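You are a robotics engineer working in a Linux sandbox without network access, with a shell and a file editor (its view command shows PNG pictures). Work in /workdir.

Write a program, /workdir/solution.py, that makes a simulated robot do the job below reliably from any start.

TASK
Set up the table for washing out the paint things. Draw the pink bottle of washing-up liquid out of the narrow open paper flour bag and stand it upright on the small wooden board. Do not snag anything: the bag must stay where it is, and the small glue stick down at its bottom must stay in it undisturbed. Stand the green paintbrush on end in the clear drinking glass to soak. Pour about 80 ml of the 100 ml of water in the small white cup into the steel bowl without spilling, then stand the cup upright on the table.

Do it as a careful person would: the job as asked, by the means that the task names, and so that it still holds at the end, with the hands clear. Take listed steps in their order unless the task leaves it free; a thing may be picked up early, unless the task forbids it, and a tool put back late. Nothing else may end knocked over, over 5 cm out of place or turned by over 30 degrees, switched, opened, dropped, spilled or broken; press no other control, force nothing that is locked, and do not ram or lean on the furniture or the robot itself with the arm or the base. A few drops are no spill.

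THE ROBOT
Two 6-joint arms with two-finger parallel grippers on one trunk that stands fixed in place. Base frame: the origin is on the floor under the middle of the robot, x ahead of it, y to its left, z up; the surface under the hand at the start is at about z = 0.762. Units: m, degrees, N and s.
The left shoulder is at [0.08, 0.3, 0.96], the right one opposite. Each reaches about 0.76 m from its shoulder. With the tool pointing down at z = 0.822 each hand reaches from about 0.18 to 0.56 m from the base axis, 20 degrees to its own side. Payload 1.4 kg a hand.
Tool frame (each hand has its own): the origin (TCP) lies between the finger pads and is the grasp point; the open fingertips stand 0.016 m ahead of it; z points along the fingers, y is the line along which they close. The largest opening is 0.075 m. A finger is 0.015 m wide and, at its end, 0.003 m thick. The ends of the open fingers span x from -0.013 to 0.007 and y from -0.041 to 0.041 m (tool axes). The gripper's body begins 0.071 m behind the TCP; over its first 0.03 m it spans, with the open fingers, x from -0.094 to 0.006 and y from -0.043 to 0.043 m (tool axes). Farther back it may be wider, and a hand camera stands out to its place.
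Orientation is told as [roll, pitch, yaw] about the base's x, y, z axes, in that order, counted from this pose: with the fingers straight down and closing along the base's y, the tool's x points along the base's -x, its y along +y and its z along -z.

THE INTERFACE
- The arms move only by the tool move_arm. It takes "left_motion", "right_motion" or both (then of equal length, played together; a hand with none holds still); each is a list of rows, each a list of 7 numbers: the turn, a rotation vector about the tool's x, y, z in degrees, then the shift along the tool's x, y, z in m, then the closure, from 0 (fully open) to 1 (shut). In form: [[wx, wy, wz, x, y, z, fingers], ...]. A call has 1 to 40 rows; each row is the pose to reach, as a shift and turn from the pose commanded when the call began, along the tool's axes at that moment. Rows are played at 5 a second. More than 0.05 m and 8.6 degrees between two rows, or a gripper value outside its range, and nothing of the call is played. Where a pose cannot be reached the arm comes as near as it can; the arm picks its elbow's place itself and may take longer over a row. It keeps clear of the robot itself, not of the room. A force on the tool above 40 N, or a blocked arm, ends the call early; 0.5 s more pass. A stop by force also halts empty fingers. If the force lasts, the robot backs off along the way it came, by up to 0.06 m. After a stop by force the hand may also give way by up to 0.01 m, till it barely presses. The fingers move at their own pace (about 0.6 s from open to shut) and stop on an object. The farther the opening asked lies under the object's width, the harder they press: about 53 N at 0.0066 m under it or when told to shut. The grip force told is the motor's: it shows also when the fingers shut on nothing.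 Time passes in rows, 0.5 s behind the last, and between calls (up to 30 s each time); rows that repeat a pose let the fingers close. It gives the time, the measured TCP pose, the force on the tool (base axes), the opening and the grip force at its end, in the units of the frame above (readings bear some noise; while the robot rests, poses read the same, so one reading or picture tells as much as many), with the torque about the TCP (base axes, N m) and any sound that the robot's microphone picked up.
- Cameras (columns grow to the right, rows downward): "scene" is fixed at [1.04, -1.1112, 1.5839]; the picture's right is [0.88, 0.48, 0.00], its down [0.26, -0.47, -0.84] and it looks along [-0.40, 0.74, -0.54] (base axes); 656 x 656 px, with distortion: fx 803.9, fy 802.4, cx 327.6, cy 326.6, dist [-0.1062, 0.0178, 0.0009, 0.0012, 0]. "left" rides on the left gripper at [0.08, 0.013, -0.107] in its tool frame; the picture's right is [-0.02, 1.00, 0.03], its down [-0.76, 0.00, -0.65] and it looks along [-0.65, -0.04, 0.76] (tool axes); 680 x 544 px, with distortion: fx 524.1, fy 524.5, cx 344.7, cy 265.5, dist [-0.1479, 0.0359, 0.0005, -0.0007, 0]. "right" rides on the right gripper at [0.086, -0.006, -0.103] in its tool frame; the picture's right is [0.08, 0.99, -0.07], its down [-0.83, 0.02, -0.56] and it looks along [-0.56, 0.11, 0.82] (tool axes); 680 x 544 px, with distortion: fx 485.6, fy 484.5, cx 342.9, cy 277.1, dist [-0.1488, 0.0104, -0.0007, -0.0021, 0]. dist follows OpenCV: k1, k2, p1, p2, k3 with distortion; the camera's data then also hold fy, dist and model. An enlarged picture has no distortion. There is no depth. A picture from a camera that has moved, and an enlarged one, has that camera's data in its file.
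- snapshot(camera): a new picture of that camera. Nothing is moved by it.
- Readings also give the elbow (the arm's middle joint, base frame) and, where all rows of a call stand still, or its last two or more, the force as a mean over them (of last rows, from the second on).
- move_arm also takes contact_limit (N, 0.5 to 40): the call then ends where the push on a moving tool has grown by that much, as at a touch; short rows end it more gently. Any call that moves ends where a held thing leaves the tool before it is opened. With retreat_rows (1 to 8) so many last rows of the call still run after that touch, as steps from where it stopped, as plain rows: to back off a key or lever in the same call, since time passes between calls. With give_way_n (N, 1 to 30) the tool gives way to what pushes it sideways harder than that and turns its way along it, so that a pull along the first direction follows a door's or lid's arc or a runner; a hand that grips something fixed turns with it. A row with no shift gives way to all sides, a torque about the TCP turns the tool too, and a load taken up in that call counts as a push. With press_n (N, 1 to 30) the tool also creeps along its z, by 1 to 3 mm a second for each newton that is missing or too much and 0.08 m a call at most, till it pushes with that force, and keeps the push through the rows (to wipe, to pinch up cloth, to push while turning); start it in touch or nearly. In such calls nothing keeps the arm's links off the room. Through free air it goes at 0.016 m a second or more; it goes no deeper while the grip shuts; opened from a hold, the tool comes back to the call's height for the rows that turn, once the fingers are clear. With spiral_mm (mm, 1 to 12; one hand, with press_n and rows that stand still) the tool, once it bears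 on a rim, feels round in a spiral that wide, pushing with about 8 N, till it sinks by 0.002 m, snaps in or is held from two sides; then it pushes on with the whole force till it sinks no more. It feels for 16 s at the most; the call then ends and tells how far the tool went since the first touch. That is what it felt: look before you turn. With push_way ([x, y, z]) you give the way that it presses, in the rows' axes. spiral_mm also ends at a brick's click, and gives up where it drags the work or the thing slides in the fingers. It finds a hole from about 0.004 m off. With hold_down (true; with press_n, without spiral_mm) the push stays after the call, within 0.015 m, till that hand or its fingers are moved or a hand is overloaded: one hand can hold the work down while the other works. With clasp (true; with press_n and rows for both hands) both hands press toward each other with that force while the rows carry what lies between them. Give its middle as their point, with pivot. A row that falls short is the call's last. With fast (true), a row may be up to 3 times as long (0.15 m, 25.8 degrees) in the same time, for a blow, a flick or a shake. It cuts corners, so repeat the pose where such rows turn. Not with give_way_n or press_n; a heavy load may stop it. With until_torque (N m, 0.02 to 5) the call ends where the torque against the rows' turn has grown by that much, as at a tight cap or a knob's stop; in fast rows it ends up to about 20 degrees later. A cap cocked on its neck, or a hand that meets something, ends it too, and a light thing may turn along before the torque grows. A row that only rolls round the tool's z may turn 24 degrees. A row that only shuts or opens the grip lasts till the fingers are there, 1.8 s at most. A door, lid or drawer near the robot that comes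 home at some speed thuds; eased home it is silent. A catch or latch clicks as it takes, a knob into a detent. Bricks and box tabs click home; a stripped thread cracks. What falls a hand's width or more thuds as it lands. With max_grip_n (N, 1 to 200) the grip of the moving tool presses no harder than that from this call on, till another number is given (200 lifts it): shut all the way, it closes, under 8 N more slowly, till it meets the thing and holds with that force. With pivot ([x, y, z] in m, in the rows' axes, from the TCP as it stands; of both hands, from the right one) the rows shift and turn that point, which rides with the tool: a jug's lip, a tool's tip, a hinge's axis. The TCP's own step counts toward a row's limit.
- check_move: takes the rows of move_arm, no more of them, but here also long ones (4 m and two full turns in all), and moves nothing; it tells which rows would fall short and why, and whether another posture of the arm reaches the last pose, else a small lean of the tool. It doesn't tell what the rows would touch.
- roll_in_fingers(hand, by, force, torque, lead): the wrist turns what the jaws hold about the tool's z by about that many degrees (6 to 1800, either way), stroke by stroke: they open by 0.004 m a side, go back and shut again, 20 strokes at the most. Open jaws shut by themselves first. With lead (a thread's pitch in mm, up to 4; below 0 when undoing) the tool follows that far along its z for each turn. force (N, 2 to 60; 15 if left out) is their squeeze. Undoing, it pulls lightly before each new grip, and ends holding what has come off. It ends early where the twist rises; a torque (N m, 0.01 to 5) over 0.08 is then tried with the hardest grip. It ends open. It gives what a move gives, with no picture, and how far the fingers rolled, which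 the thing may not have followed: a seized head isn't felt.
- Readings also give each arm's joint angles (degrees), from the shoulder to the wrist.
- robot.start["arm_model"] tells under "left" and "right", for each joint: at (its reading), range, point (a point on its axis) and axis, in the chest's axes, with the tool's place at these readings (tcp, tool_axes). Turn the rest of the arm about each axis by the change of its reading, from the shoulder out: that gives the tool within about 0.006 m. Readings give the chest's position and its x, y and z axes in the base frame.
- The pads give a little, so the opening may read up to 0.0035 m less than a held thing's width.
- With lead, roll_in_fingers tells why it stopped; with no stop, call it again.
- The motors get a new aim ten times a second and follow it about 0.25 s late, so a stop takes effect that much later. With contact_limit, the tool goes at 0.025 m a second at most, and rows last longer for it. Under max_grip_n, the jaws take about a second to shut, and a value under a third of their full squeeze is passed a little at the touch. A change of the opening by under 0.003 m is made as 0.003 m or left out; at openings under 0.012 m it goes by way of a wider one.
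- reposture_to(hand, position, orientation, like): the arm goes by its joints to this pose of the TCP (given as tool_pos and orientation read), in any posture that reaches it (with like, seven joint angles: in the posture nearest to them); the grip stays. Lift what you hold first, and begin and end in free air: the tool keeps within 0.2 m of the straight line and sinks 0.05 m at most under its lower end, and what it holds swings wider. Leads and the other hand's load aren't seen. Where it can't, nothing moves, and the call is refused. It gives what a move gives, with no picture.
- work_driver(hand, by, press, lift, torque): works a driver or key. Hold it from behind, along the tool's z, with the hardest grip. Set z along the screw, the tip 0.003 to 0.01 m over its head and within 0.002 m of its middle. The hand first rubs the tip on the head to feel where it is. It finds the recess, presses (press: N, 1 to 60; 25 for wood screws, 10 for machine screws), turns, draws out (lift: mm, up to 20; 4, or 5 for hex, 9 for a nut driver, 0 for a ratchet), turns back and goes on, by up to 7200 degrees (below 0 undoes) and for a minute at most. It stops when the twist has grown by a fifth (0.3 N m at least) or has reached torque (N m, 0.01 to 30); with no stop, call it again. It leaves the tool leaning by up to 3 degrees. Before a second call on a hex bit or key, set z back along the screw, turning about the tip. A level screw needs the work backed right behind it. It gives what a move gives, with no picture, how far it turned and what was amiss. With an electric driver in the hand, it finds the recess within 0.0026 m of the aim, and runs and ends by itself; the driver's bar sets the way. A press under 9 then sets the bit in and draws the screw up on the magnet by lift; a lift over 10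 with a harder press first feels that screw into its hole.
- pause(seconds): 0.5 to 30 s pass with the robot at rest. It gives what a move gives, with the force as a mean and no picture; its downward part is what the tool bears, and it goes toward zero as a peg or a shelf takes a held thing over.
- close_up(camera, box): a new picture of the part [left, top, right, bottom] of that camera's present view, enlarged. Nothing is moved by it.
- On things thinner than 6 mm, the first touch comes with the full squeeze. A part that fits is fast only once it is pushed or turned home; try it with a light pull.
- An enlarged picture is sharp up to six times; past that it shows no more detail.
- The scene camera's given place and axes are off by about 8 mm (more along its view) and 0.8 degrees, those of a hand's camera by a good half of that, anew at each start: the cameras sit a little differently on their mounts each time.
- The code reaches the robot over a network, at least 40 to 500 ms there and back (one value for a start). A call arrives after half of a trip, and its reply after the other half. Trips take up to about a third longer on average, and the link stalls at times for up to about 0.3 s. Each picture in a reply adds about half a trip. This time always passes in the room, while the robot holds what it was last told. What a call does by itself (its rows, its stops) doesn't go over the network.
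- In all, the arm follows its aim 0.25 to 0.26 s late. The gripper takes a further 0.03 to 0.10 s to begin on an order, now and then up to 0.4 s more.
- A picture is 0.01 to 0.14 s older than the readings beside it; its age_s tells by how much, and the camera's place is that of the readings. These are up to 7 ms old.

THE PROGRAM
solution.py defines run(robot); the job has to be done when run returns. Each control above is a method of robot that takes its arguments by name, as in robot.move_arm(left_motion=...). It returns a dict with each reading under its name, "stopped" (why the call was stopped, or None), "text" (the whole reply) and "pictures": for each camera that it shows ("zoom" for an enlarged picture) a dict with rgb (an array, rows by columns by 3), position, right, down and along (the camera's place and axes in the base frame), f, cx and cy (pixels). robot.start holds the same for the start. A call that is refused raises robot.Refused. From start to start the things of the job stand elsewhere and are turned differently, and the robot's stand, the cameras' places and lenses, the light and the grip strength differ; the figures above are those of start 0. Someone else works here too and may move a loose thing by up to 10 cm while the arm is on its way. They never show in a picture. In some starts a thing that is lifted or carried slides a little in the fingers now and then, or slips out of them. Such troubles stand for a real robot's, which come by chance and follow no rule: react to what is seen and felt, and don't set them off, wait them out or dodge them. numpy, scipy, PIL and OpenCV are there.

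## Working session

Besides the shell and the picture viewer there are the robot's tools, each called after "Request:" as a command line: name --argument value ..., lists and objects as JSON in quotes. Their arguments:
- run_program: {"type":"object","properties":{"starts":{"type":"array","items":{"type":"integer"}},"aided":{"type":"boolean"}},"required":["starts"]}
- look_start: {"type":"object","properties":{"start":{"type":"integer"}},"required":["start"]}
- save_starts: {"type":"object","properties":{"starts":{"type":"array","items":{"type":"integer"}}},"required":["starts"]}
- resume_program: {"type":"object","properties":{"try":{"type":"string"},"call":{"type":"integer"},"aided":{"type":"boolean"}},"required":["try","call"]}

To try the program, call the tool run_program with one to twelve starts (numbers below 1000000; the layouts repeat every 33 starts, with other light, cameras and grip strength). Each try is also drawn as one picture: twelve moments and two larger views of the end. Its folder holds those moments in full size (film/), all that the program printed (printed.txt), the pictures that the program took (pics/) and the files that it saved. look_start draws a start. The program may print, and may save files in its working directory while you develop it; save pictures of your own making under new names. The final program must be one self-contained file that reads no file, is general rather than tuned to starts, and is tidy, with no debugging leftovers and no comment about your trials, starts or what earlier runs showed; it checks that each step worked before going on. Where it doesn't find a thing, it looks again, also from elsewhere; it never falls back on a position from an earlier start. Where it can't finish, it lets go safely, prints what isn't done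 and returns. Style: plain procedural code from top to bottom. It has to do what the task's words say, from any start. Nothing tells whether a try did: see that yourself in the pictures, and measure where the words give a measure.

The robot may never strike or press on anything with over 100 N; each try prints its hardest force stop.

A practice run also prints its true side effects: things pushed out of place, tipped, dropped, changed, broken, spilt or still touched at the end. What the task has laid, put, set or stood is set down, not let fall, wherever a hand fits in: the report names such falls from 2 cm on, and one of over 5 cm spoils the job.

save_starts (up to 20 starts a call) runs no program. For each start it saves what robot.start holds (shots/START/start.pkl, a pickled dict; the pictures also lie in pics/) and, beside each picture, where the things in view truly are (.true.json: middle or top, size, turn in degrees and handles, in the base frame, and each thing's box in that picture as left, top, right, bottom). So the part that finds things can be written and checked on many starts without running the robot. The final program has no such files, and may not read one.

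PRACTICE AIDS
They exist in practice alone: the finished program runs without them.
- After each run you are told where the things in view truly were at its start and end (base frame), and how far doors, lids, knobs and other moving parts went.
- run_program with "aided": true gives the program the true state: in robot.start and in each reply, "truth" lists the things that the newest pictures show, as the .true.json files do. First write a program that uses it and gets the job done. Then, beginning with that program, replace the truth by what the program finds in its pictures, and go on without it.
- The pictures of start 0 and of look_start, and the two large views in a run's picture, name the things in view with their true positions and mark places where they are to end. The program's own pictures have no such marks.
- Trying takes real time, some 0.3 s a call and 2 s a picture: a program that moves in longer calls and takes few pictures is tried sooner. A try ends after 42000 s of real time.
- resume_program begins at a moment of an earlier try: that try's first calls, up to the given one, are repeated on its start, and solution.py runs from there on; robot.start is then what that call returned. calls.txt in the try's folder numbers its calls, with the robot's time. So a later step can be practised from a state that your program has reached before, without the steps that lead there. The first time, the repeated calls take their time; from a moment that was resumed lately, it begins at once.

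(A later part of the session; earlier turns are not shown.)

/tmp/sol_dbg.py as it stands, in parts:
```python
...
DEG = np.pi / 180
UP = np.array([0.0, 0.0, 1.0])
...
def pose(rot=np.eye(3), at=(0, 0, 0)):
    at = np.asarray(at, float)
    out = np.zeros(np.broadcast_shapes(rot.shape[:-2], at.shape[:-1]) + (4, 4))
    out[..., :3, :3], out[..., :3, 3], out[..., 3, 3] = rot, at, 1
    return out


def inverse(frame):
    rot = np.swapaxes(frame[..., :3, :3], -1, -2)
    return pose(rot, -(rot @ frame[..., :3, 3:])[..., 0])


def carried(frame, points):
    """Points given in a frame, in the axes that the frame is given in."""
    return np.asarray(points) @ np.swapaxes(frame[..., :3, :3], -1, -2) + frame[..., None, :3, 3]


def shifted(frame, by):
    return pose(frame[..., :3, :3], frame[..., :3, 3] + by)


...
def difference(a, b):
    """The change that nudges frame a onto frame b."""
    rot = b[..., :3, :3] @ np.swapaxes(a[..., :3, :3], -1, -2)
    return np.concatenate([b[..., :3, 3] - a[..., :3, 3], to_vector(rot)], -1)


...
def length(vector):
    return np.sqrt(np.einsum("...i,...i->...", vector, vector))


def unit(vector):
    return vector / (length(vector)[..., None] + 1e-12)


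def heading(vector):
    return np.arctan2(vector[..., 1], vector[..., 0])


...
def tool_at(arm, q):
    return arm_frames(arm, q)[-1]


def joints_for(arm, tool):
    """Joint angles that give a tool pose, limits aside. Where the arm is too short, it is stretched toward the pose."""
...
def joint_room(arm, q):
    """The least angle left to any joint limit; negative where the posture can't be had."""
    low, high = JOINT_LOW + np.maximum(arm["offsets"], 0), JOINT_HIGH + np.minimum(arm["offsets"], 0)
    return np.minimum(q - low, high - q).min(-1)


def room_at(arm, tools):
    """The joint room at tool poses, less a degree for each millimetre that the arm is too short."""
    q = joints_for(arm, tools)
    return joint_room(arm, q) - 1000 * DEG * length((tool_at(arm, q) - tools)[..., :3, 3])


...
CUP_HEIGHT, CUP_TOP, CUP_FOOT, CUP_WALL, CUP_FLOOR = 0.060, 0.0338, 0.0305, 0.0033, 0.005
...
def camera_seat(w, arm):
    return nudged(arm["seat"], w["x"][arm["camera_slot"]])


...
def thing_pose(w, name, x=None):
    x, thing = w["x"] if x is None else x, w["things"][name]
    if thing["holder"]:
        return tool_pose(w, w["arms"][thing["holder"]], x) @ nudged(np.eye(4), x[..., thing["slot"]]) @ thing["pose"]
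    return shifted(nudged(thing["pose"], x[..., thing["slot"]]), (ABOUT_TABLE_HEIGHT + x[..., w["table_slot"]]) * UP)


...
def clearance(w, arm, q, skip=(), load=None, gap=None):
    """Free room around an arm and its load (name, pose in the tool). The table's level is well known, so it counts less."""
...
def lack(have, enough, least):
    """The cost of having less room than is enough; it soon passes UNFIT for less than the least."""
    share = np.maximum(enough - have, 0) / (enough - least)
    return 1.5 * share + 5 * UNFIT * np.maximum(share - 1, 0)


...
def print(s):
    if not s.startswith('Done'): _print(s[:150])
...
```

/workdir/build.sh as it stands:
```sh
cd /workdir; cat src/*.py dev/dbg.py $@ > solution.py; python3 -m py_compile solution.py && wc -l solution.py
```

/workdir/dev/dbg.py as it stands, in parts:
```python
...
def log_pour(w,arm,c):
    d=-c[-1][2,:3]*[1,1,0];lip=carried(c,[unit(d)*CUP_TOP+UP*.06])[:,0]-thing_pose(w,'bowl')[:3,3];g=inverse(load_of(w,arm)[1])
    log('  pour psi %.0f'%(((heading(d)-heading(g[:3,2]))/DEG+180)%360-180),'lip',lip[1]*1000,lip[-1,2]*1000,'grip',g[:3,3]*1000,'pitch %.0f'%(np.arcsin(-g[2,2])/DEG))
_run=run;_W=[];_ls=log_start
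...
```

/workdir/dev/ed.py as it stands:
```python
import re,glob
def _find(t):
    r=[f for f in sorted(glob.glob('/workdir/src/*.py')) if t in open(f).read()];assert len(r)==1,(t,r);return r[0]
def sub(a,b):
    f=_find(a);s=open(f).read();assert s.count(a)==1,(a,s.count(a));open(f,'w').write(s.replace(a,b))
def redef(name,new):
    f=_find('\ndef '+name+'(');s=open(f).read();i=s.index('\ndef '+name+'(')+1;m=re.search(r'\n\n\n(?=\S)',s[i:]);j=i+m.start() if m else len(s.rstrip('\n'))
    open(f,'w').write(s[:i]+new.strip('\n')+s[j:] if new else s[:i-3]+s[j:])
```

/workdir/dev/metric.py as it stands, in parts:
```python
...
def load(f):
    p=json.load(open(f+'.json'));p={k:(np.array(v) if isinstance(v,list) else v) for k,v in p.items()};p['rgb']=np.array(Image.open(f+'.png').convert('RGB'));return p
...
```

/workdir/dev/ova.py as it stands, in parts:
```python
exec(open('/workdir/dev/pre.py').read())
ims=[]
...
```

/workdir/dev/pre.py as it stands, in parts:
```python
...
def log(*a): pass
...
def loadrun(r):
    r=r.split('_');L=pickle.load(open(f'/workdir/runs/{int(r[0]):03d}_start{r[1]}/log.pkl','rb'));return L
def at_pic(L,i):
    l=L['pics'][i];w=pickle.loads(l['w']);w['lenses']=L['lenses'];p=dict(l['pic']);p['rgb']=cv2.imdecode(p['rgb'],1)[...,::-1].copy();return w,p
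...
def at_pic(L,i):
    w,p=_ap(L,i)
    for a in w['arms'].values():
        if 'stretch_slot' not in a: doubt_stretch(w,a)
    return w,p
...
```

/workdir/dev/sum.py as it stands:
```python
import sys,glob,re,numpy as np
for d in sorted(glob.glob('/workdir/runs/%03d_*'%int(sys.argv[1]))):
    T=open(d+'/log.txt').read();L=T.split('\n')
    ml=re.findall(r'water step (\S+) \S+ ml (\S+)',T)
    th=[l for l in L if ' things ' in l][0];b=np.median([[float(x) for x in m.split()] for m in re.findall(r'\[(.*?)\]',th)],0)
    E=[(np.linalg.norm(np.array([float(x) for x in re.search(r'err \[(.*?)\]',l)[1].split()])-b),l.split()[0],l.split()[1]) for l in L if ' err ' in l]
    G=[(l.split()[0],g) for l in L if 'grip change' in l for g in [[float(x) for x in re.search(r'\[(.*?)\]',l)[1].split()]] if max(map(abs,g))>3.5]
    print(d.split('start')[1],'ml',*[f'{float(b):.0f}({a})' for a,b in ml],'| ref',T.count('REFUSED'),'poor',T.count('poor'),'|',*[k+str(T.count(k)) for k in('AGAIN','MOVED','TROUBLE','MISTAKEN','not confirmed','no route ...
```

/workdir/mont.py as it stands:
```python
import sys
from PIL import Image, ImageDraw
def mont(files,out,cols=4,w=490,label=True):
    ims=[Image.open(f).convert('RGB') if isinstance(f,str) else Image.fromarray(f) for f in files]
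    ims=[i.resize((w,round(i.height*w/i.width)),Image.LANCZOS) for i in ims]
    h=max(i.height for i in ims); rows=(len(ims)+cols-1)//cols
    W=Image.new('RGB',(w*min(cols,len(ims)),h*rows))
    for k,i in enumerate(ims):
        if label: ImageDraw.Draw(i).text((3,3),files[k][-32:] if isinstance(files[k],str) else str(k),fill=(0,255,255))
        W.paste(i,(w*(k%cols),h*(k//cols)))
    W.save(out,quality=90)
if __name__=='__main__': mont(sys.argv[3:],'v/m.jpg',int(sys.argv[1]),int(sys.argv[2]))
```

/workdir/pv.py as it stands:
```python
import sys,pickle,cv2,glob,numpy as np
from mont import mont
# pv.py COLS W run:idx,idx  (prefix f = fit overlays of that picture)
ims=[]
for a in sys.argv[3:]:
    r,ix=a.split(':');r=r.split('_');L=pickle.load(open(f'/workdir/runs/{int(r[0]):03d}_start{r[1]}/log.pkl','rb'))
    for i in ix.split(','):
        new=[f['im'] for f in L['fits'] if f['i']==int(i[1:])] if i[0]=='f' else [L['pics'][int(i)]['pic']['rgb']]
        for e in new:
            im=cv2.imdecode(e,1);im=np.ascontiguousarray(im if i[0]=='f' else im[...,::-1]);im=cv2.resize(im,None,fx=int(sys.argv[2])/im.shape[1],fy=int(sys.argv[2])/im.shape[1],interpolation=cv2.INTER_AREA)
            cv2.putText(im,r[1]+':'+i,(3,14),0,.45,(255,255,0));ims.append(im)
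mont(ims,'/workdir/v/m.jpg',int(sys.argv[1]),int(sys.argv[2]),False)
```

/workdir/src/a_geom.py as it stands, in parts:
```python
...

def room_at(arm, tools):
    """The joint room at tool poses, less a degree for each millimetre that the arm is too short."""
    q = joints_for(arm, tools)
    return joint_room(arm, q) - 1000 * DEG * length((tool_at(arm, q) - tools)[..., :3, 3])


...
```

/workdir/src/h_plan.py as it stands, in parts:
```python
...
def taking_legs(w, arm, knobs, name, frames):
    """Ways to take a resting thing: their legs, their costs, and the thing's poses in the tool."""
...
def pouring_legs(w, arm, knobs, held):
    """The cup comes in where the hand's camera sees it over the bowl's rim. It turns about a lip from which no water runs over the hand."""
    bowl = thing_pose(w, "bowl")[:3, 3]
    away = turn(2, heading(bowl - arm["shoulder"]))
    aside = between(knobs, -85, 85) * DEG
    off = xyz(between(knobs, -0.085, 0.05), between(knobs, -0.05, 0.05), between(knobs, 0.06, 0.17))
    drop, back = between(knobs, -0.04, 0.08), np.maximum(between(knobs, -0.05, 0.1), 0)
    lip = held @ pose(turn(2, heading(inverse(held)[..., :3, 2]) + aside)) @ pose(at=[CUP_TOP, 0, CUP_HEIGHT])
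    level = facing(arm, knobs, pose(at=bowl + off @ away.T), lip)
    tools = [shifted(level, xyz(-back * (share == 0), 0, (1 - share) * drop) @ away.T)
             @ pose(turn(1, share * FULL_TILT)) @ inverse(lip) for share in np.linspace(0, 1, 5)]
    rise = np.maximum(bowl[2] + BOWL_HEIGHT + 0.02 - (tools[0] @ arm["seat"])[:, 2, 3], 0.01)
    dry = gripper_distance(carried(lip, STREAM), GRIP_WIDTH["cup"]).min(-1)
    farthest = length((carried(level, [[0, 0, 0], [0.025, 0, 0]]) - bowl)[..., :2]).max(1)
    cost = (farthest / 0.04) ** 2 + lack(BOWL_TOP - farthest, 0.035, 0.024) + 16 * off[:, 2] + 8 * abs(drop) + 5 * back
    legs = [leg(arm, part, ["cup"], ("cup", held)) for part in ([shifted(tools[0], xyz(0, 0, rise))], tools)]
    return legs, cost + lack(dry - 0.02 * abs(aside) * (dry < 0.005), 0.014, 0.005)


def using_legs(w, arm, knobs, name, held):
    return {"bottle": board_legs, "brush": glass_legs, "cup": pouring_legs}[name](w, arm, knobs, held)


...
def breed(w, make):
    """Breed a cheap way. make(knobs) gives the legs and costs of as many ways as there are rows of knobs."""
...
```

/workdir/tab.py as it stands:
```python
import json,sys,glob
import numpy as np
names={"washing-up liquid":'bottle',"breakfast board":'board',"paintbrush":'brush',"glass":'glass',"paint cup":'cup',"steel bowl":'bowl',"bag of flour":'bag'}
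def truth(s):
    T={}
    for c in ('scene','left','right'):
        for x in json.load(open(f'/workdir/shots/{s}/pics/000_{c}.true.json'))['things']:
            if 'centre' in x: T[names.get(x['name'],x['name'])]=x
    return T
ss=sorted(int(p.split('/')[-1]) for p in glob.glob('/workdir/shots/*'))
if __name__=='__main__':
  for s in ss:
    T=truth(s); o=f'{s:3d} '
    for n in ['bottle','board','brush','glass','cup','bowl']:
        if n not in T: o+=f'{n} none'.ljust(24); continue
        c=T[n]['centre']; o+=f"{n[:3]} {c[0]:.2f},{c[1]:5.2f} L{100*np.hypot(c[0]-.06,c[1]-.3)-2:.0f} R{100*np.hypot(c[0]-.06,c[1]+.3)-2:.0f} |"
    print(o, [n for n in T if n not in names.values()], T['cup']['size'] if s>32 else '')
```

Request:
run_program --starts '[35,37,39,43,49,56,84,59,60,95,47,63]' --aided true

```text
start 35: the program ran to its end; ended at 339 s after 242 calls; force stops 0; side effects: none; picture: runs/019_start35/film.png
truly, at the start (base frame, m): washing-up liquid middle [0.526, 0.145, 0.874], turned -90.0 degrees; breakfast board middle [0.578, 0.301, 0.765], turned 111.0 degrees; paintbrush middle [0.449, 0.008, 0.765], turned 141.0 degrees; glass top [0.671, 0.029, 0.768], turned 31.0 degrees; paint cup middle [0.403, -0.367, 0.789], turned -49.0 degrees; steel bowl middle [0.645, -0.173, 0.805], turned -105.0 degrees; bag of flour middle [0.526, 0.13, 0.853], turned -90.0 degrees; glass middle [0.671, 0.029, 0.807], turned 31.0 degrees
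truly, at the end (base frame, m): washing-up liquid middle [0.584, 0.301, 0.883], turned -69.0 degrees; breakfast board middle [0.578, 0.301, 0.765], turned 111.0 degrees; paintbrush middle [0.697, 0.045, 0.858], turned -149.0 degrees; glass top [0.671, 0.029, 0.768], turned 31.0 degrees; paint cup middle [0.404, -0.366, 0.789], turned -77.0 degrees; steel bowl middle [0.645, -0.173, 0.805], turned -105.0 degrees; wall table top [1.612, 0.073, 0.759], turned -86.0 degrees; bag of flour middle [0.526, 0.13, 0.853], turned -90.0 degrees

start 37: the program ran to its end; ended at 328 s after 230 calls; force stops 0; side effects: none; picture: runs/019_start37/film.png
truly, at the start (base frame, m): washing-up liquid middle [0.624, 0.035, 0.881], turned -90.0 degrees; breakfast board middle [0.667, 0.303, 0.772], turned 26.0 degrees; paintbrush middle [0.412, -0.149, 0.772], turned -30.0 degrees; glass top [0.583, -0.106, 0.775], turned 149.0 degrees; paint cup middle [0.4, -0.514, 0.796], turned 147.0 degrees; steel bowl middle [0.508, -0.33, 0.812], turned -5.0 degrees; glass middle [0.583, -0.106, 0.814], turned 149.0 degrees; bag of flour middle [0.624, 0.02, 0.86], turned -90.0 degrees
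truly, at the end (base frame, m): washing-up liquid middle [0.67, 0.3, 0.89], turned -66.0 degrees; breakfast board middle [0.667, 0.303, 0.772], turned 26.0 degrees; paintbrush middle [0.612, -0.103, 0.865], turned -167.0 degrees; paint cup middle [0.402, -0.516, 0.796], turned 168.0 degrees; steel bowl middle [0.508, -0.33, 0.812], turned -5.0 degrees; wall table top [1.614, 0.01, 0.766], turned -86.0 degrees; glass middle [0.583, -0.106, 0.814], turned 149.0 degrees

start 39: the program ran to its end; ended at 318 s after 244 calls; force stops 0; side effects: none; picture: runs/019_start39/film.png
truly, at the start (base frame, m): washing-up liquid middle [0.547, 0.151, 0.871], turned -87.0 degrees; breakfast board middle [0.577, 0.33, 0.762], turned 15.0 degrees; paintbrush middle [0.344, 0.04, 0.762], turned 17.0 degrees; glass top [0.356, -0.333, 0.765], turned -38.0 degrees; paint cup middle [0.687, -0.027, 0.786], turned -80.0 degrees; steel bowl middle [0.661, -0.271, 0.802], turned 29.0 degrees; glass middle [0.356, -0.333, 0.804], turned -38.0 degrees; bag of flour middle [0.548, 0.136, 0.85], turned -87.0 degrees
truly, at the end (base frame, m): washing-up liquid middle [0.582, 0.33, 0.88], turned -68.0 degrees; breakfast board middle [0.577, 0.33, 0.762], turned 15.0 degrees; paintbrush middle [0.365, -0.305, 0.855], turned -111.0 degrees; glass top [0.356, -0.333, 0.765], turned -38.0 degrees; paint cup middle [0.687, -0.025, 0.786], turned -61.0 degrees; steel bowl middle [0.661, -0.271, 0.802], turned 29.0 degrees; wall table top [1.541, 0.093, 0.756], turned -83.0 degrees; glass middle [0.356, -0.333, 0.804], turned -38.0 degrees; bag of flour middle [0.548, 0.136, 0.85], turned -87.0 degrees

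start 43: the program ran to its end; ended at 332 s after 241 calls; force stops 0; side effects: none; picture: runs/019_start43/film.png
truly, at the start (base frame, m): washing-up liquid middle [0.616, 0.069, 0.87], turned -96.0 degrees; breakfast board middle [0.461, 0.277, 0.76], turned 117.0 degrees; paintbrush middle [0.448, 0.05, 0.761], turned -63.0 degrees; glass top [0.673, -0.102, 0.763], turned -89.0 degrees; paint cup middle [0.435, -0.303, 0.784], turned -141.0 degrees; steel bowl middle [0.653, -0.326, 0.8], turned -26.0 degrees; bag of flour middle [0.615, 0.054, 0.848], turned -96.0 degrees; glass middle [0.673, -0.102, 0.802], turned -89.0 degrees
truly, at the end (base frame, m): washing-up liquid middle [0.462, 0.279, 0.879], turned -64.0 degrees; breakfast board middle [0.461, 0.277, 0.76], turned 117.0 degrees; paintbrush middle [0.701, -0.092, 0.853], turned -158.0 degrees; glass top [0.673, -0.102, 0.763], turned -89.0 degrees; paint cup middle [0.438, -0.303, 0.784], turned -156.0 degrees; steel bowl middle [0.653, -0.326, 0.8], turned -26.0 degrees; wall table top [1.402, -0.085, 0.754], turned -92.0 degrees

start 49: the program ran to its end; ended at 327 s after 242 calls; force stops 0; side effects: none; picture: runs/019_start49/film.png
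truly, at the start (base frame, m): washing-up liquid middle [0.639, 0.137, 0.876], turned -89.0 degrees; breakfast board middle [0.602, 0.41, 0.766], turned 98.0 degrees; paintbrush middle [0.561, -0.045, 0.767], turned 112.0 degrees; glass top [0.48, -0.254, 0.769], turned 42.0 degrees; paint cup middle [0.678, -0.087, 0.79], turned -8.0 degrees; steel bowl middle [0.688, -0.307, 0.806], turned 80.0 degrees; glass middle [0.48, -0.254, 0.808], turned 42.0 degrees; bag of flour middle [0.64, 0.122, 0.854], turned -89.0 degrees
truly, at the end (base frame, m): washing-up liquid middle [0.604, 0.41, 0.885], turned -64.0 degrees; breakfast board middle [0.602, 0.41, 0.766], turned 98.0 degrees; paintbrush middle [0.509, -0.252, 0.86], turned 177.0 degrees; glass top [0.48, -0.254, 0.769], turned 42.0 degrees; paint cup middle [0.68, -0.089, 0.79], turned 3.0 degrees; steel bowl middle [0.688, -0.307, 0.806], turned 80.0 degrees; wall table top [1.588, 0.071, 0.76], turned -86.0 degrees; glass middle [0.48, -0.254, 0.808], turned 42.0 degrees

start 56: the program ran to its end; ended at 394 s after 245 calls; force stops 0; side effects: none; picture: runs/019_start56/film.png
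truly, at the start (base frame, m): washing-up liquid middle [0.609, -0.008, 0.872], turned -88.0 degrees; breakfast board middle [0.6, 0.129, 0.763], turned -71.0 degrees; paintbrush middle [0.496, -0.212, 0.763], turned 41.0 degrees; paint cup middle [0.661, -0.183, 0.787], turned -55.0 degrees; steel bowl middle [0.669, -0.407, 0.803], turned 70.0 degrees; glass middle [0.413, -0.422, 0.805], turned 74.0 degrees; bag of flour middle [0.609, -0.023, 0.851], turned -88.0 degrees
truly, at the end (base frame, m): washing-up liquid middle [0.601, 0.132, 0.881], turned -85.0 degrees; breakfast board middle [0.6, 0.129, 0.763], turned -71.0 degrees; paintbrush middle [0.417, -0.45, 0.856], turned 95.0 degrees; glass top [0.413, -0.422, 0.766], turned 74.0 degrees; paint cup middle [0.662, -0.184, 0.787], turned -40.0 degrees; steel bowl middle [0.669, -0.407, 0.803], turned 70.0 degrees; wall table top [1.598, 0.06, 0.757], turned -85.0 degrees; glass middle [0.413, -0.422, 0.805], turned 74.0 degrees

start 84: the program ran to its end; ended at 358 s after 275 calls; force stops 0; side effects: none; picture: runs/019_start84/film.png
truly, at the start (base frame, m): washing-up liquid middle [0.766, 0.041, 0.884], turned -139.0 degrees; breakfast board middle [0.785, 0.269, 0.775], turned -77.0 degrees; paintbrush middle [0.6, 0.13, 0.775], turned -68.0 degrees; glass top [0.394, -0.062, 0.778], turned 107.0 degrees; paint cup middle [0.702, -0.176, 0.799], turned -18.0 degrees; steel bowl middle [0.477, -0.267, 0.815], turned 18.0 degrees; glass middle [0.394, -0.062, 0.817], turned 107.0 degrees; bag of flour middle [0.754, 0.031, 0.863], turned -139.0 degrees
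truly, at the end (base frame, m): washing-up liquid middle [0.792, 0.272, 0.893], turned -120.0 degrees; breakfast board middle [0.785, 0.269, 0.775], turned -77.0 degrees; paintbrush middle [0.379, -0.086, 0.868], turned 57.0 degrees; paint cup middle [0.701, -0.176, 0.799], turned -24.0 degrees; steel bowl middle [0.477, -0.267, 0.815], turned 18.0 degrees; wall table top [1.324, -0.787, 0.769], turned -135.0 degrees; glass middle [0.394, -0.062, 0.817], turned 107.0 degrees

start 59: the program ran to its end; ended at 325 s after 235 calls; force stops 0; side effects: none; picture: runs/019_start59/film.png
truly, at the start (base frame, m): washing-up liquid middle [0.69, 0.094, 0.87], turned -94.0 degrees; breakfast board middle [0.573, 0.297, 0.761], turned 87.0 degrees; paintbrush middle [0.44, 0.062, 0.761], turned -143.0 degrees; glass top [0.734, -0.071, 0.764], turned -95.0 degrees; paint cup middle [0.376, -0.353, 0.785], turned -136.0 degrees; steel bowl middle [0.677, -0.303, 0.801], turned 165.0 degrees; bag of flour middle [0.689, 0.079, 0.849], turned -94.0 degrees; glass middle [0.734, -0.071, 0.803], turned -95.0 degrees
truly, at the end (base frame, m): washing-up liquid middle [0.573, 0.297, 0.88], turned -77.0 degrees; breakfast board middle [0.573, 0.297, 0.761], turned 87.0 degrees; paintbrush middle [0.723, -0.1, 0.857], turned 75.0 degrees; glass top [0.734, -0.071, 0.764], turned -95.0 degrees; paint cup middle [0.376, -0.352, 0.785], turned 119.0 degrees; steel bowl middle [0.677, -0.303, 0.801], turned 165.0 degrees; wall table top [1.587, -0.04, 0.755], turned -90.0 degrees

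start 60: the program ran to its end; ended at 386 s after 263 calls; force stops 0; side effects: none; picture: runs/019_start60/film.png
truly, at the start (base frame, m): washing-up liquid middle [0.551, 0.098, 0.874], turned -89.0 degrees; breakfast board middle [0.406, 0.255, 0.765], turned 77.0 degrees; paintbrush middle [0.439, 0.032, 0.765], turned -61.0 degrees; glass top [0.35, -0.252, 0.768], turned 86.0 degrees; paint cup middle [0.687, 0.027, 0.789], turned 9.0 degrees; steel bowl middle [0.646, -0.312, 0.805], turned -161.0 degrees; glass middle [0.35, -0.252, 0.807], turned 86.0 degrees; bag of flour middle [0.551, 0.083, 0.853], turned -89.0 degrees
truly, at the end (base frame, m): washing-up liquid middle [0.412, 0.255, 0.883], turned -75.0 degrees; breakfast board middle [0.406, 0.255, 0.765], turned 77.0 degrees; paintbrush middle [0.378, -0.263, 0.858], turned 151.0 degrees; glass top [0.35, -0.252, 0.768], turned 86.0 degrees; paint cup middle [0.694, 0.011, 0.789], turned 7.0 degrees; steel bowl middle [0.646, -0.312, 0.805], turned -161.0 degrees; wall table top [1.542, -0.013, 0.759], turned -85.0 degrees; glass middle [0.35, -0.252, 0.807], turned 86.0 degrees; bag of flour middle [0.551, 0.083, 0.853], turned -89.0 degrees

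start 95: the program ran to its end; ended at 494 s after 288 calls; force stops 0; side effects: spilled 8 ml or g; something was spilt; picture: runs/019_start95/film.png
truly, at the start (base frame, m): washing-up liquid middle [0.635, 0.021, 0.884], turned -85.0 degrees; breakfast board middle [0.63, 0.195, 0.774], turned -84.0 degrees; paintbrush middle [0.452, -0.129, 0.775], turned 28.0 degrees; paint cup middle [0.567, -0.435, 0.799], turned 19.0 degrees; steel bowl middle [0.831, -0.317, 0.815], turned 50.0 degrees; bag of flour middle [0.637, 0.006, 0.862], turned -85.0 degrees; glass middle [0.747, -0.056, 0.817], turned -61.0 degrees
truly, at the end (base frame, m): washing-up liquid middle [0.634, 0.193, 0.893], turned -70.0 degrees; breakfast board middle [0.63, 0.195, 0.774], turned -84.0 degrees; paintbrush middle [0.76, -0.085, 0.877], turned 114.0 degrees; glass top [0.747, -0.056, 0.777], turned -61.0 degrees; paint cup middle [0.57, -0.433, 0.799], turned 16.0 degrees; steel bowl middle [0.831, -0.317, 0.815], turned 50.0 degrees; wall table top [1.636, -0.057, 0.768], turned -81.0 degrees

start 47: the program ran to its end; ended at 299 s after 226 calls; force stops 0; side effects: none; picture: runs/019_start47/film.png
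truly, at the start (base frame, m): washing-up liquid middle [0.513, 0.059, 0.868], turned -93.0 degrees; breakfast board middle [0.461, 0.287, 0.759], turned 77.0 degrees; paintbrush middle [0.393, -0.042, 0.759], turned 67.0 degrees; glass top [0.524, -0.093, 0.762], turned -169.0 degrees; paint cup middle [0.335, -0.27, 0.783], turned -133.0 degrees; steel bowl middle [0.593, -0.335, 0.799], turned 134.0 degrees; glass middle [0.524, -0.093, 0.801], turned -169.0 degrees; bag of flour middle [0.512, 0.044, 0.847], turned -93.0 degrees
truly, at the end (base frame, m): washing-up liquid middle [0.462, 0.286, 0.877], turned -67.0 degrees; breakfast board middle [0.461, 0.287, 0.759], turned 77.0 degrees; paintbrush middle [0.551, -0.101, 0.852], turned 168.0 degrees; glass top [0.524, -0.093, 0.762], turned -169.0 degrees; paint cup middle [0.337, -0.269, 0.783], turned -128.0 degrees; steel bowl middle [0.593, -0.335, 0.799], turned 134.0 degrees; wall table top [1.557, -0.069, 0.753], turned -89.0 degrees; bag of flour middle [0.512, 0.044, 0.847], turned -93.0 degrees; glass middle [0.524, -0.093, 0.801], turned -169.0 degrees

start 63: the program ran to its end; ended at 330 s after 232 calls; force stops 0; side effects: none; picture: runs/019_start63/film.png
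truly, at the start (base frame, m): washing-up liquid middle [0.549, 0.277, 0.874], turned -86.0 degrees; breakfast board middle [0.407, 0.418, 0.764], turned 167.0 degrees; paintbrush middle [0.352, 0.078, 0.765], turned 160.0 degrees; glass top [0.682, 0.139, 0.767], turned -68.0 degrees; paint cup middle [0.419, -0.179, 0.788], turned 81.0 degrees; steel bowl middle [0.625, -0.119, 0.804], turned 90.0 degrees; bag of flour middle [0.55, 0.262, 0.852], turned -86.0 degrees; glass middle [0.682, 0.139, 0.806], turned -68.0 degrees
truly, at the end (base frame, m): washing-up liquid middle [0.412, 0.418, 0.883], turned -68.0 degrees; breakfast board middle [0.407, 0.418, 0.764], turned 167.0 degrees; paintbrush middle [0.712, 0.14, 0.857], turned -173.0 degrees; glass top [0.682, 0.139, 0.767], turned -68.0 degrees; paint cup middle [0.42, -0.172, 0.788], turned 85.0 degrees; steel bowl middle [0.625, -0.119, 0.804], turned 90.0 degrees; wall table top [1.55, 0.164, 0.758], turned -82.0 degrees; bag of flour middle [0.55, 0.262, 0.852], turned -86.0 degrees
```

```bash
cd /workdir; python3 dev/sum.py 19; ./lg 19_95 300 600
```

```text
35 ml 98(0.16) 18(0.17) | ref 0 poor 9 | | err 256:grip:4 296:grip:4 | slides
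37 ml 99(0.17) 19(0.18) | ref 0 poor 2 | | err 247:lifted:5 189:leaning:5 | slides
39 ml 99(0.23) 44(0.01) | ref 0 poor 9 | | err 241:lifted:4 275:grip:4 | slides
43 ml 99(0.19) 19(0.16) | ref 1 poor 3 | not confirmed1 | err 98:grip:6 106:down:5 | slides
47 ml 99(0.21) 18(0.18) | ref 0 poor 5 | | err 92:grip:3 146:grip:3 | slides 156:-4,1,1
49 ml 99(0.23) 22(0.19) | ref 1 poor 4 | | err 153:lifted:4 153:grip:4 | slides
56 ml 99(0.24) 19(0.17) | ref 1 poor 7 | | err 348:poured:14 341:grip:12 | slides
59 ml 99(0.14) 21(0.13) | ref 2 poor 12 | MISTAKEN1 | err 96:draw:7 108:grip:7 | slides 165:-1,4,0
60 ml 99(0.23) 32(0.01) | ref 10 poor 6 | not confirmed2 | err 334:grip:11 341:poured:11 | slides
63 ml 99(0.18) 21(0.15) | ref 0 poor 5 | | err 287:grip:7 290:poured:6 | slides 178:-5,-0,-1
84 ml 99(0.21) 20(0.18) | ref 0 poor 5 | | err 271:lifted:25 271:grip:7 | slides 271:15,9,1 285:5,-0,-1
95 ml 99(0.20) 20(0.18) | ref 1 poor 4 | AGAIN1 relay1 | err 281:grip:14 310:leaning:8 | slides 281:7,-4,1 292:-2,6,-0
310 leaning off [-0.5 1.8 2.1 -0.4 -0.6 0.4] gap 10.8 #88 err [-3.8 4. -0.7] tilt 89 93
332 == pour_water
335 level picture 94
335 water step 0.20 43.75 ml 99.15
342 plan cup right 14.62 direct [-13.9 39.1 119.6 -42.7 91.8 0.6]
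378 at grip off [-0.9 0.3 -1.1 0.1 0.2 -0.1] gap 75.0 #104 err [-3.1 2.6 0.2] tilt 0 0
386 extra weight 0.20
390 lifted off [-0. -0.6 -0.1 0.1 0.1 -0.3] gap 63.6 #105 err [-5.4 1.8 -0.1] tilt 0 0
390 grip change [-1.4 2. -0.2] off [-0. -0.6 -0.1 0.1 0.1 -0.3] gap 63.6 #108 err [-2.8 2.1 0.4] tilt 0 0
409 grip change [-0.6 1.2 1. ] off [ 0.4 0.2 1.9 -0. -0.3 0.2] gap 63.6 #114 err [-5.8 1.4 0.3] tilt 1 1
414 pour psi 73 lip [-76.2 -6.1 165.2] 140.81 grip [-14. 4.9 54.6] pitch 25
419 grip change [ 0.3 -0.8 -0.2] off [-0.5 0.2 -0.7 0. 0.2 -0.2] gap 63.6 #118 err [-4.3 1.2 1.2] tilt 18 18
429 grip change [0.2 0.8 0.3] off [-1.8 -0.4 1.9 -0. 0.2 -0.1] gap 63.6 #122 err [-4.2 1.8 1.9] tilt 40 40
439 grip change [-0.6 0.2 -0. ] off [ 0.1 -1.1 -0.1 -0.2 -0.1 -0.1] gap 63.3 #126 err [-4.5 1.2 2.2] tilt 60 60
445 grip change [0.9 0.6 0.2] off [ 0.3 -1.2 1.2 0.1 -0.3 -0.1] gap 63.3 #130 err [-3.5 1.9 2.1] tilt 67 67
449 poured 66.6 off [-0.2 -0.5 -0.4 -0. 0.1 -0. ] gap 63.3 #131 err [-4. 2.7 1.5] tilt 66 67
462 grip change [-0.2 -0.4 -0.3] off [-0.6 -0.1 -4.6 -0.2 0.3 -0.1] gap 63.3 #134 err [-3.2 1.1 2. ] tilt 0 0
479 down off [ 2.4 -0.9 2.3 -0.1 -0.5 0.2] gap 63.3 #137 err [-2.8 1. 1. ] tilt 0 0
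490 level picture 139
490 water step 0.18 13.25 ml 19.97
494 end; pictures 140 moves 147 cpu 90.15
```

```bash
cd /workdir && grep -H "pour psi" runs/*/log.txt | sed 's/runs.//;s/.log.txt:/ /;s/  */ /g;s/pour //' | awk '{p=$4; if (p<0) p=-p; if (p>54) print}'; grep -l spil runs/*/*.txt | head -20; ls runs/019_start95; python3 pv.py 3 440 19_95:118,122,121,126,125,134
```

```text
008_start29 525 psi -71 lip [-74.6 -31.6 143.8] 99.94 grip [-11.1 3.2 50.5] pitch 26
010_start17 186 psi -55 lip [-22.7 -14.9 107.6] 91.64 grip [-3.1 3.9 38.3] pitch 35
011_start132 456 psi 65 lip [-29.7 10.7 113.9] 98.15 grip [-11.6 -9.3 49. ] pitch 27
011_start42 366 psi 63 lip [ -5.4 4.1 109.1] 85.73 grip [-12.1 11.4 47.1] pitch 21
011_start46 279 psi 56 lip [ 1.4 3.6 102.3] 78.68 grip [-10.9 3. 46.4] pitch 28
011_start62 366 psi 69 lip [-62.4 11.2 158.6] 123.70 grip [-12.8 6. 57.8] pitch 18
017_start165 337 psi 62 lip [-35.7 9. 116. ] 96.95 grip [-5.4 -7.9 47.4] pitch 28
017_start50 345 psi -56 lip [-25.6 -14.1 106.5] 90.95 grip [ 2.7 -4.6 37.8] pitch 33
019_start95 414 psi 73 lip [-76.2 -6.1 165.2] 140.81 grip [-14. 4.9 54.6] pitch 25
calls.txt
film
film.png
log.pkl
log.txt
pics
printed.txt
solution.py
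```

View /workdir/v/m.jpg

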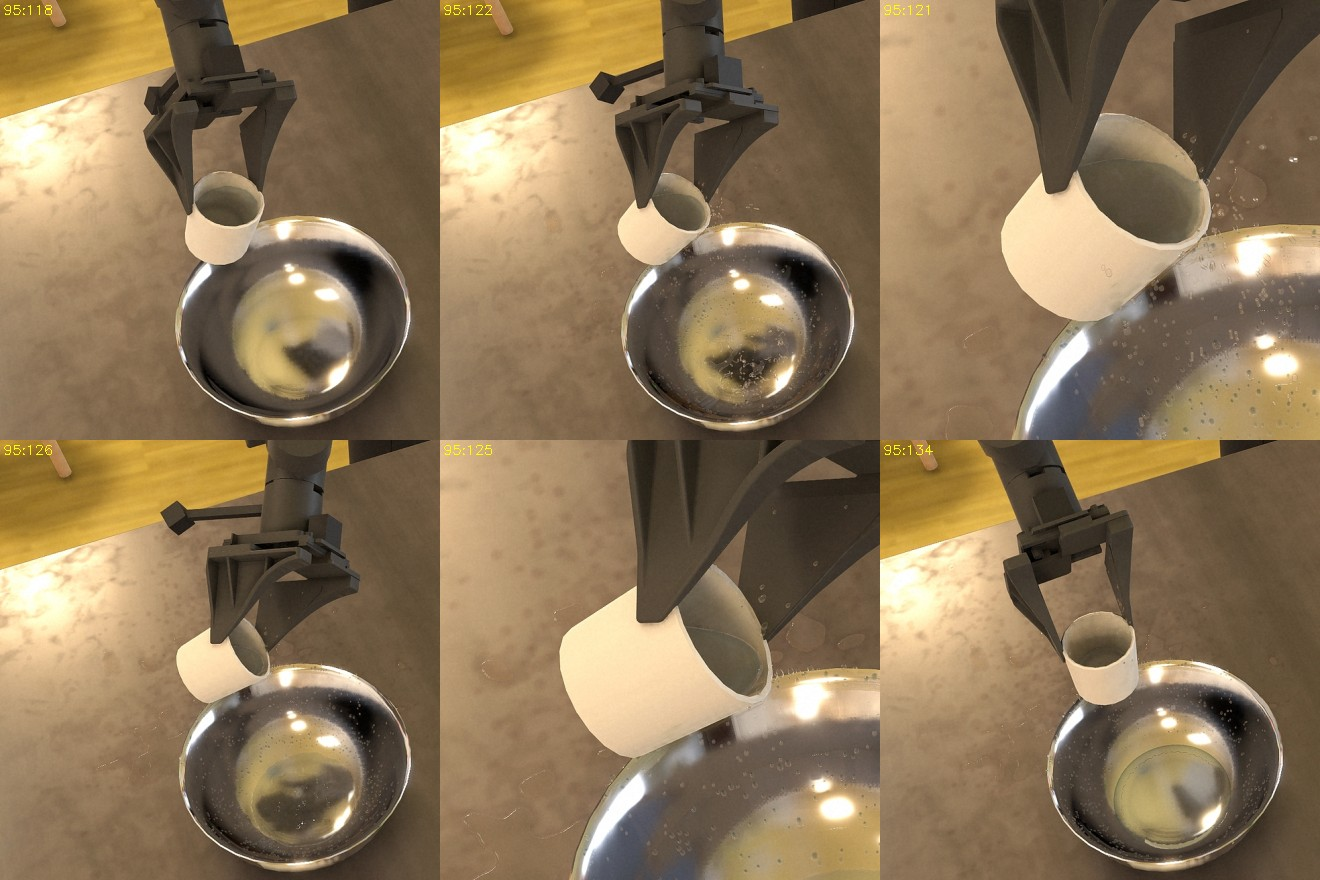

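```bash
cd /workdir && cat dev/cuponly.py; cat > /tmp/g.py <<'E'
exec(open('/workdir/dev/pre.py').read())
np.set_printoptions(precision=0)
L=loadrun('19_95');w,p=at_pic(L,97);a=w['arms']['right']
print(a['base'][:3,3]*1000,thing_pose(w,'bowl')[:3,3]*1000,a['offsets']/DEG,camera_seat(w,a)[:3,3]*1000)
here=thing_pose(w,'cup')
def direct(k):
    legs,c,h=taking_legs(w,a,k,'cup',here);m,mc=using_legs(w,a,k,'cup',h);return legs+m,c+mc
src=open('/workdir/src/h_plan.py').read()
for least in sys.argv[1:]:
  exec(src.replace('(dry < 0.005), 0.014, 0.005','(dry < 0.005), 0.016, '+least))
  for _ in range(4):
    P=breed(w,direct);T=P['tools'];h=inverse(T[0][1])@here;g=inverse(h);c=T[-1]@h;d=-c[-1][2,:3]*[1,1,0]
    lip=carried(c,[unit(d)*CUP_TOP+UP*.06])[:,0]-thing_pose(w,'bowl')[:3,3]
    print(least,'%.1f'%P['cost'],'pitch %.0f'%(np.arcsin(-g[2,2])/DEG),'short %.0f z %.0f'%(1000*length(g[:2,3]),1000*g[2,3]),'psi %.0f'%(((heading(d)-heading(g[:3,2]))/DEG+180)%360-180),'dir %.0f'%(heading(c[-1][:3,2])/DEG),lip[1]*1000,lip[-1,2].round(3),'room',np.concatenate([room_at(a,t) for t in T])[5:]/DEG,'clr',1000*np.concatenate([clearance(w,a,joints_for(a,l['tools'][0]),l['near'],l['load'] and ('cup',h),l['gap']) for l in w['legs']]))
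E
python3 /tmp/g.py 0.008 0.010 > /tmp/o1 & python3 /tmp/g.py 0.012 0.014; wait; cat /tmp/o1
```

```text
STEPS=STEPS[2:]
[  41. -297.  964.] [ 827. -314.  769.] [ 0.  0. -0. -5.  2.  3.] [  92.  -12. -113.]
0.012 105.8 pitch 31 short 11 z 39 psi -65 dir -89 [-85.  10.  97.] 0.092 room [8. 6. 5. 6.] clr [65.  5. 52. 24. 21.  0.  0. -0.  0.]
0.012 155.3 pitch 33 short 11 z 34 psi -70 dir -89 [-84.  13. 102.] 0.095 room [4. 3. 4. 6.] clr [71. 14. 53. 19. 17. -0. -0. -1.  0.]
0.012 150.1 pitch 28 short 11 z 48 psi 61 dir 85 [-85.  -5. 116.] 0.061 room [7. 6. 6. 3.] clr [62.  8. 53.  9. 12. -2. -2. -3. -2.]
0.012 187.5 pitch 27 short 11 z 49 psi 66 dir 87 [-85.  -8. 153.] 0.139 room [5. 3. 4. 8.] clr [61.  6. 52. 16.  6. 10. 10. 18. 30.]
0.014 172.9 pitch 31 short 11 z 39 psi 62 dir 86 [-85. -17.  70.] 0.06 room [3. 4. 4. 3.] clr [65.  5. 52.  6.  9. -1. -1.  1. -2.]
0.014 142.6 pitch 31 short 11 z 38 psi -63 dir -90 [-84.  14.  60.] 0.064 room [3. 4. 4. 4.] clr [66.  6. 52. 37. -1. -2. -1. -2. -2.]
0.014 148.9 pitch 31 short 11 z 38 psi -63 dir -89 [-84.  22.  65.] 0.06 room [3. 4. 4. 3.] clr [65.  5. 52. 46. 18. -0. -0. -0. -0.]
0.014 272.8 pitch 35 short 11 z 28 psi -66 dir -89 [-85.  11.  62.] 0.06 room [-1. -1. -1. -2.] clr [70.  6. 52. 27. 15. -0. -1. -1. -2.]
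[  41. -297.  964.] [ 827. -314.  769.] [ 0.  0. -0. -5.  2.  3.] [  92.  -12. -113.]
0.008 19.0 pitch 29 short 11 z 44 psi -69 dir -87 [-84.  10. 153.] 0.119 room [7. 6. 6. 8.] clr [64.  8. 53. 34. 29.  6.  6.  5.  8.]
0.008 98.4 pitch 35 short 11 z 28 psi -76 dir -88 [-85.  10.  96.] 0.094 room [11. 10. 10. 11.] clr [70.  7. 52. 34. 30.  0.  1.  0.  2.]
0.008 24.7 pitch 25 short 11 z 56 psi -65 dir -89 [-77.  -9. 150.] 0.11 room [7. 5. 4. 5.] clr [58.  6. 52. 35. 30.  6.  6.  6.  6.]
0.008 18.5 pitch 32 short 11 z 36 psi 74 dir 85 [-85.  -7. 155.] 0.13 room [ 6.  6.  8. 11.] clr [66.  6. 52. 56. 53.  9. 10. 12. 20.]
0.010 105.5 pitch 33 short 11 z 36 psi 70 dir 85 [-85.  -4.  95.] 0.09 room [12.  9.  7.  6.] clr [69. 14. 53. 16. 13. -0. -0.  0. -0.]
0.010 131.9 pitch 28 short 11 z 50 psi -62 dir -89 [-84.  13.  60.] 0.065 room [12. 12. 11.  9.] clr [66. 16. 53. 35.  1. -2. -2. -2. -2.]
0.010 100.4 pitch 30 short 11 z 44 psi -66 dir -89 [-82.   4.  97.] 0.086 room [9. 7. 5. 3.] clr [65. 11. 53. 46. 43.  1.  1.  0.  0.]
0.010 24.7 pitch 27 short 11 z 49 psi -65 dir -87 [-85.   8. 158.] 0.115 room [7. 4. 3. 4.] clr [61.  5. 52. 30. 20. 12.  6.  6.  8.]
```

```bash
cd /workdir && cat > /tmp/h.py <<'E'
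exec(open('/workdir/dev/pre.py').read())
np.set_printoptions(precision=0)
for d in sorted(glob.glob('runs/01[679]_*')):
    L=pickle.load(open(d+'/log.pkl','rb'));w,p=at_pic(L,len(L['pics'])-1)
    for n,a in w['arms'].items():
        best={}
        for i in range(len(L['pics'])):
            b=pickle.loads(L['pics'][i]['w'])['arms'][n];k=b['stretch_slot'][0,0]
            if L['pics'][i]['cam']==n and b['read'][2]<best.get(k,(52*DEG,))[0]: best[k]=(b['read'][2],b,i)
        for j3,b,i in best.values():
            ramps=np.maximum([60*DEG,42*DEG]-j3,0)/(30*DEG);s=ramps@w['x'][b['stretch_slot']]
            nom=dict(b,base=pose(at=b['shoulder']));e=difference(tool_at(nom,b['read']),b['told'])
            print(d[5:],n,i,'J3 %.0f J1 %.0f pitch %.0f'%(j3/DEG,b['read'][0]/DEG,b['read'][1:4].sum()/DEG-90),'d4 %.1f'%(a['offsets'][3]/DEG),'stray',s*1000,'told-fk',e[:3]*1000)
E
python3 /tmp/h.py | sort -k11 -n
```

```text
019_start60 right 60 J3 44 J1 51 pitch 88 d4 -7.3 stray [ 4. -6. -1.] told-fk [ 0. -0. -0.]
019_start60 right 93 J3 39 J1 21 pitch 31 d4 -7.3 stray [  8.  -2. -10.] told-fk [-0.  0.  0.]
017_start60 right 105 J3 45 J1 24 pitch 28 d4 -6.6 stray [ 4. -7. -6.] told-fk [ 0. -0. -0.]
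017_start60 right 120 J3 45 J1 20 pitch 34 d4 -6.6 stray [11. -3. -7.] told-fk [0. 0. 0.]
017_start60 right 152 J3 43 J1 -11 pitch 66 d4 -6.6 stray [0. 0. 0.] told-fk [ 0.  0. -0.]
017_start60 right 60 J3 45 J1 51 pitch 88 d4 -6.6 stray [ 3. -4. -1.] told-fk [-0.  0.  0.]
019_start95 right 111 J3 37 J1 -9 pitch 31 d4 -5.0 stray [  5. -12.  -5.] told-fk [-0.  0. -0.]
019_start95 right 84 J3 37 J1 13 pitch 0 d4 -5.0 stray [  7. -15.  -1.] told-fk [ 0. -0. -0.]
017_start95 right 78 J3 42 J1 12 pitch 4 d4 -4.8 stray [  6. -13.  -2.] told-fk [-0.  0.  0.]
017_start65 left 34 J3 47 J1 29 pitch 18 d4 -4.1 stray [-0.  1.  1.] told-fk [0. 0. 0.]
016_start58 right 61 J3 38 J1 46 pitch 83 d4 -2.8 stray [-1. -2. -3.] told-fk [-0.  0.  0.]
017_start64 right 85 J3 29 J1 30 pitch 25 d4 -2.5 stray [-1.  1.  0.] told-fk [0. 0. 1.]
019_start39 right 91 J3 37 J1 27 pitch 37 d4 -2.4 stray [-1. -1. -1.] told-fk [ 0. -0.  0.]
016_start53 right 109 J3 42 J1 -0 pitch 52 d4 -2.3 stray [-0.  0. -1.] told-fk [-0. -1. -0.]
019_start43 right 102 J3 30 J1 -10 pitch 68 d4 -1.7 stray [-1. -0. -0.] told-fk [-0.  0. -0.]
019_start43 right 54 J3 39 J1 49 pitch 81 d4 -1.7 stray [-0. -4.  0.] told-fk [-0.  1. -0.]
017_start59 left 276 J3 50 J1 18 pitch 5 d4 -1.1 stray [ 1.  0. -0.] told-fk [ 0. -0. -1.]
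017_start59 left 306 J3 36 J1 31 pitch -6 d4 -1.1 stray [-6.  2.  2.] told-fk [0. 1. 1.]
019_start35 right 109 J3 46 J1 23 pitch 61 d4 -1.0 stray [ 0. -0. -1.] told-fk [-0.  0. -0.]
019_start35 right 52 J3 43 J1 35 pitch 86 d4 -1.0 stray [-1. -0. -1.] told-fk [-0.  0.  0.]
019_start59 left 41 J3 52 J1 19 pitch 5 d4 -1.0 stray [0. 0. 0.] told-fk [ 0. -0. -0.]
019_start59 left 68 J3 36 J1 31 pitch -4 d4 -1.0 stray [-7.  2.  1.] told-fk [ 0. -0.  0.]
017_start71 right 112 J3 40 J1 -19 pitch 49 d4 -0.8 stray [-2.  0. -1.] told-fk [-0. -0. -0.]
017_start71 right 50 J3 49 J1 14 pitch 87 d4 -0.8 stray [1. 0. 1.] told-fk [0. 0. 0.]
017_start71 right 78 J3 26 J1 10 pitch 21 d4 -0.8 stray [-1. -1.  0.] told-fk [-0. -0. -0.]
016_start54 right 106 J3 34 J1 4 pitch 43 d4 -0.7 stray [-0.  0.  0.] told-fk [-0. -0. -0.]
016_start54 right 52 J3 47 J1 36 pitch 89 d4 -0.7 stray [-1.  0. -1.] told-fk [-0.  1.  0.]
016_start54 left 34 J3 42 J1 24 pitch 1 d4 -0.5 stray [-2. -2.  1.] told-fk [-0. -0.  1.]
017_start71 left 33 J3 42 J1 18 pitch 4 d4 -0.4 stray [0. 0. 0.] told-fk [0. 0. 0.]
019_start49 right 100 J3 36 J1 4 pitch 56 d4 -0.4 stray [ 1. -0. -0.] told-fk [-0. -0. -0.]
019_start49 right 57 J3 37 J1 16 pitch 80 d4 -0.4 stray [-2.  3.  3.] told-fk [-0.  0. -0.]
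017_start84 left 39 J3 33 J1 22 pitch -22 d4 -0.3 stray [ 1. -2. -4.] told-fk [0. 0. 1.]
019_start84 left 39 J3 36 J1 22 pitch -24 d4 -0.3 stray [ 1. -2. -0.] told-fk [ 0. -0.  0.]
019_start84 left 64 J3 50 J1 12 pitch 75 d4 -0.3 stray [0. 1. 2.] told-fk [ 0. -0.  1.]
017_start75 right 87 J3 35 J1 37 pitch 19 d4 0.0 stray [0. 0. 2.] told-fk [ 0. -0.  0.]
016_start34 right 98 J3 50 J1 -69 pitch 58 d4 0.2 stray [-0.  0. -0.] told-fk [-0. -0. -0.]
016_start44 right 104 J3 38 J1 5 pitch 53 d4 0.3 stray [-2. -2. -1.] told-fk [ 0. -1. -0.]
017_start50 right 108 J3 31 J1 4 pitch 48 d4 0.6 stray [1. 0. 0.] told-fk [ 0. -0.  0.]
017_start50 right 51 J3 40 J1 38 pitch 87 d4 0.6 stray [-2. -1.  1.] told-fk [-0.  0.  0.]
017_start50 right 83 J3 24 J1 23 pitch 20 d4 0.6 stray [-4. -0. -2.] told-fk [ 0. -0. -0.]
017_start65 right 106 J3 35 J1 -5 pitch 51 d4 0.7 stray [-0.  2.  0.] told-fk [-0. -0.  0.]
017_start84 right 861 J3 43 J1 16 pitch 44 d4 0.8 stray [-1. -1. -2.] told-fk [0. 0. 0.]
017_start59 right 349 J3 43 J1 -8 pitch 58 d4 0.9 stray [0. 0. 0.] told-fk [ 0. -1.  0.]
019_start59 right 109 J3 45 J1 -7 pitch 58 d4 1.1 stray [0. 0. 0.] told-fk [-0. -0. -1.]
017_start165 right 115 J3 37 J1 9 pitch 36 d4 1.2 stray [-0.  0.  0.] told-fk [0. 0. 0.]
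017_start165 right 54 J3 36 J1 17 pitch 93 d4 1.2 stray [-5. -4.  6.] told-fk [ 0.  0. -0.]
016_start55 right 105 J3 43 J1 -6 pitch 49 d4 1.8 stray [-1.  2.  1.] told-fk [ 0.  0. -0.]
016_start48 right 114 J3 44 J1 -19 pitch 54 d4 2.3 stray [-1.  1.  1.] told-fk [ 0. -1.  1.]
017_start165 left 36 J3 49 J1 28 pitch 9 d4 2.3 stray [-1.  1.  2.] told-fk [0. 0. 1.]
017_start63 right 136 J3 26 J1 8 pitch 68 d4 2.6 stray [-4. -1.  3.] told-fk [-0. -0.  0.]
016_start47 left 76 J3 45 J1 55 pitch 85 d4 2.8 stray [-3. -1. -1.] told-fk [-0. -0.  1.]
019_start63 right 104 J3 38 J1 10 pitch 66 d4 2.9 stray [-3. -1.  2.] told-fk [0. 0. 0.]
019_start47 left 50 J3 43 J1 54 pitch 85 d4 3.0 stray [-5. -1. -2.] told-fk [-0.  0. -0.]
019_start56 right 105 J3 40 J1 -4 pitch 57 d4 4.3 stray [0. 0. 0.] told-fk [-0.  0. -0.]
017_start61 right 100 J3 26 J1 1 pitch 46 d4 4.4 stray [-16.  -1.  -5.] told-fk [0. 0. 1.]
016_start52 right 79 J3 25 J1 13 pitch 74 d4 4.7 stray [-21.  11.  -4.] told-fk [-0.  0. -0.]
```

```bash
cd /workdir && python3 - <<'E'
exec(open('dev/ed.py').read())
sub('(dry < 0.005), 0.014, 0.005','(dry < 0.005), 0.016, 0.008')
sub('''    return legs, cost + lack(dry -''','''    return legs, cost + 2 * lack(dry -''')
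redef('room_at','''def room_at(arm, tools):
    """The joint room at tool poses, less a degree for each millimetre that the arm, from its true shoulder, is too short."""
    tools = shifted(tools, [max(arm["base"][0, 3] - arm["shoulder"][0], 0), 0, 0])
    q = joints_for(arm, tools)
    return joint_room(arm, q) - 1000 * DEG * length((tool_at(arm, q) - tools)[..., :3, 3])''')
E
bash build.sh dev/cuponly.py
```

```text
2042 solution.py
```

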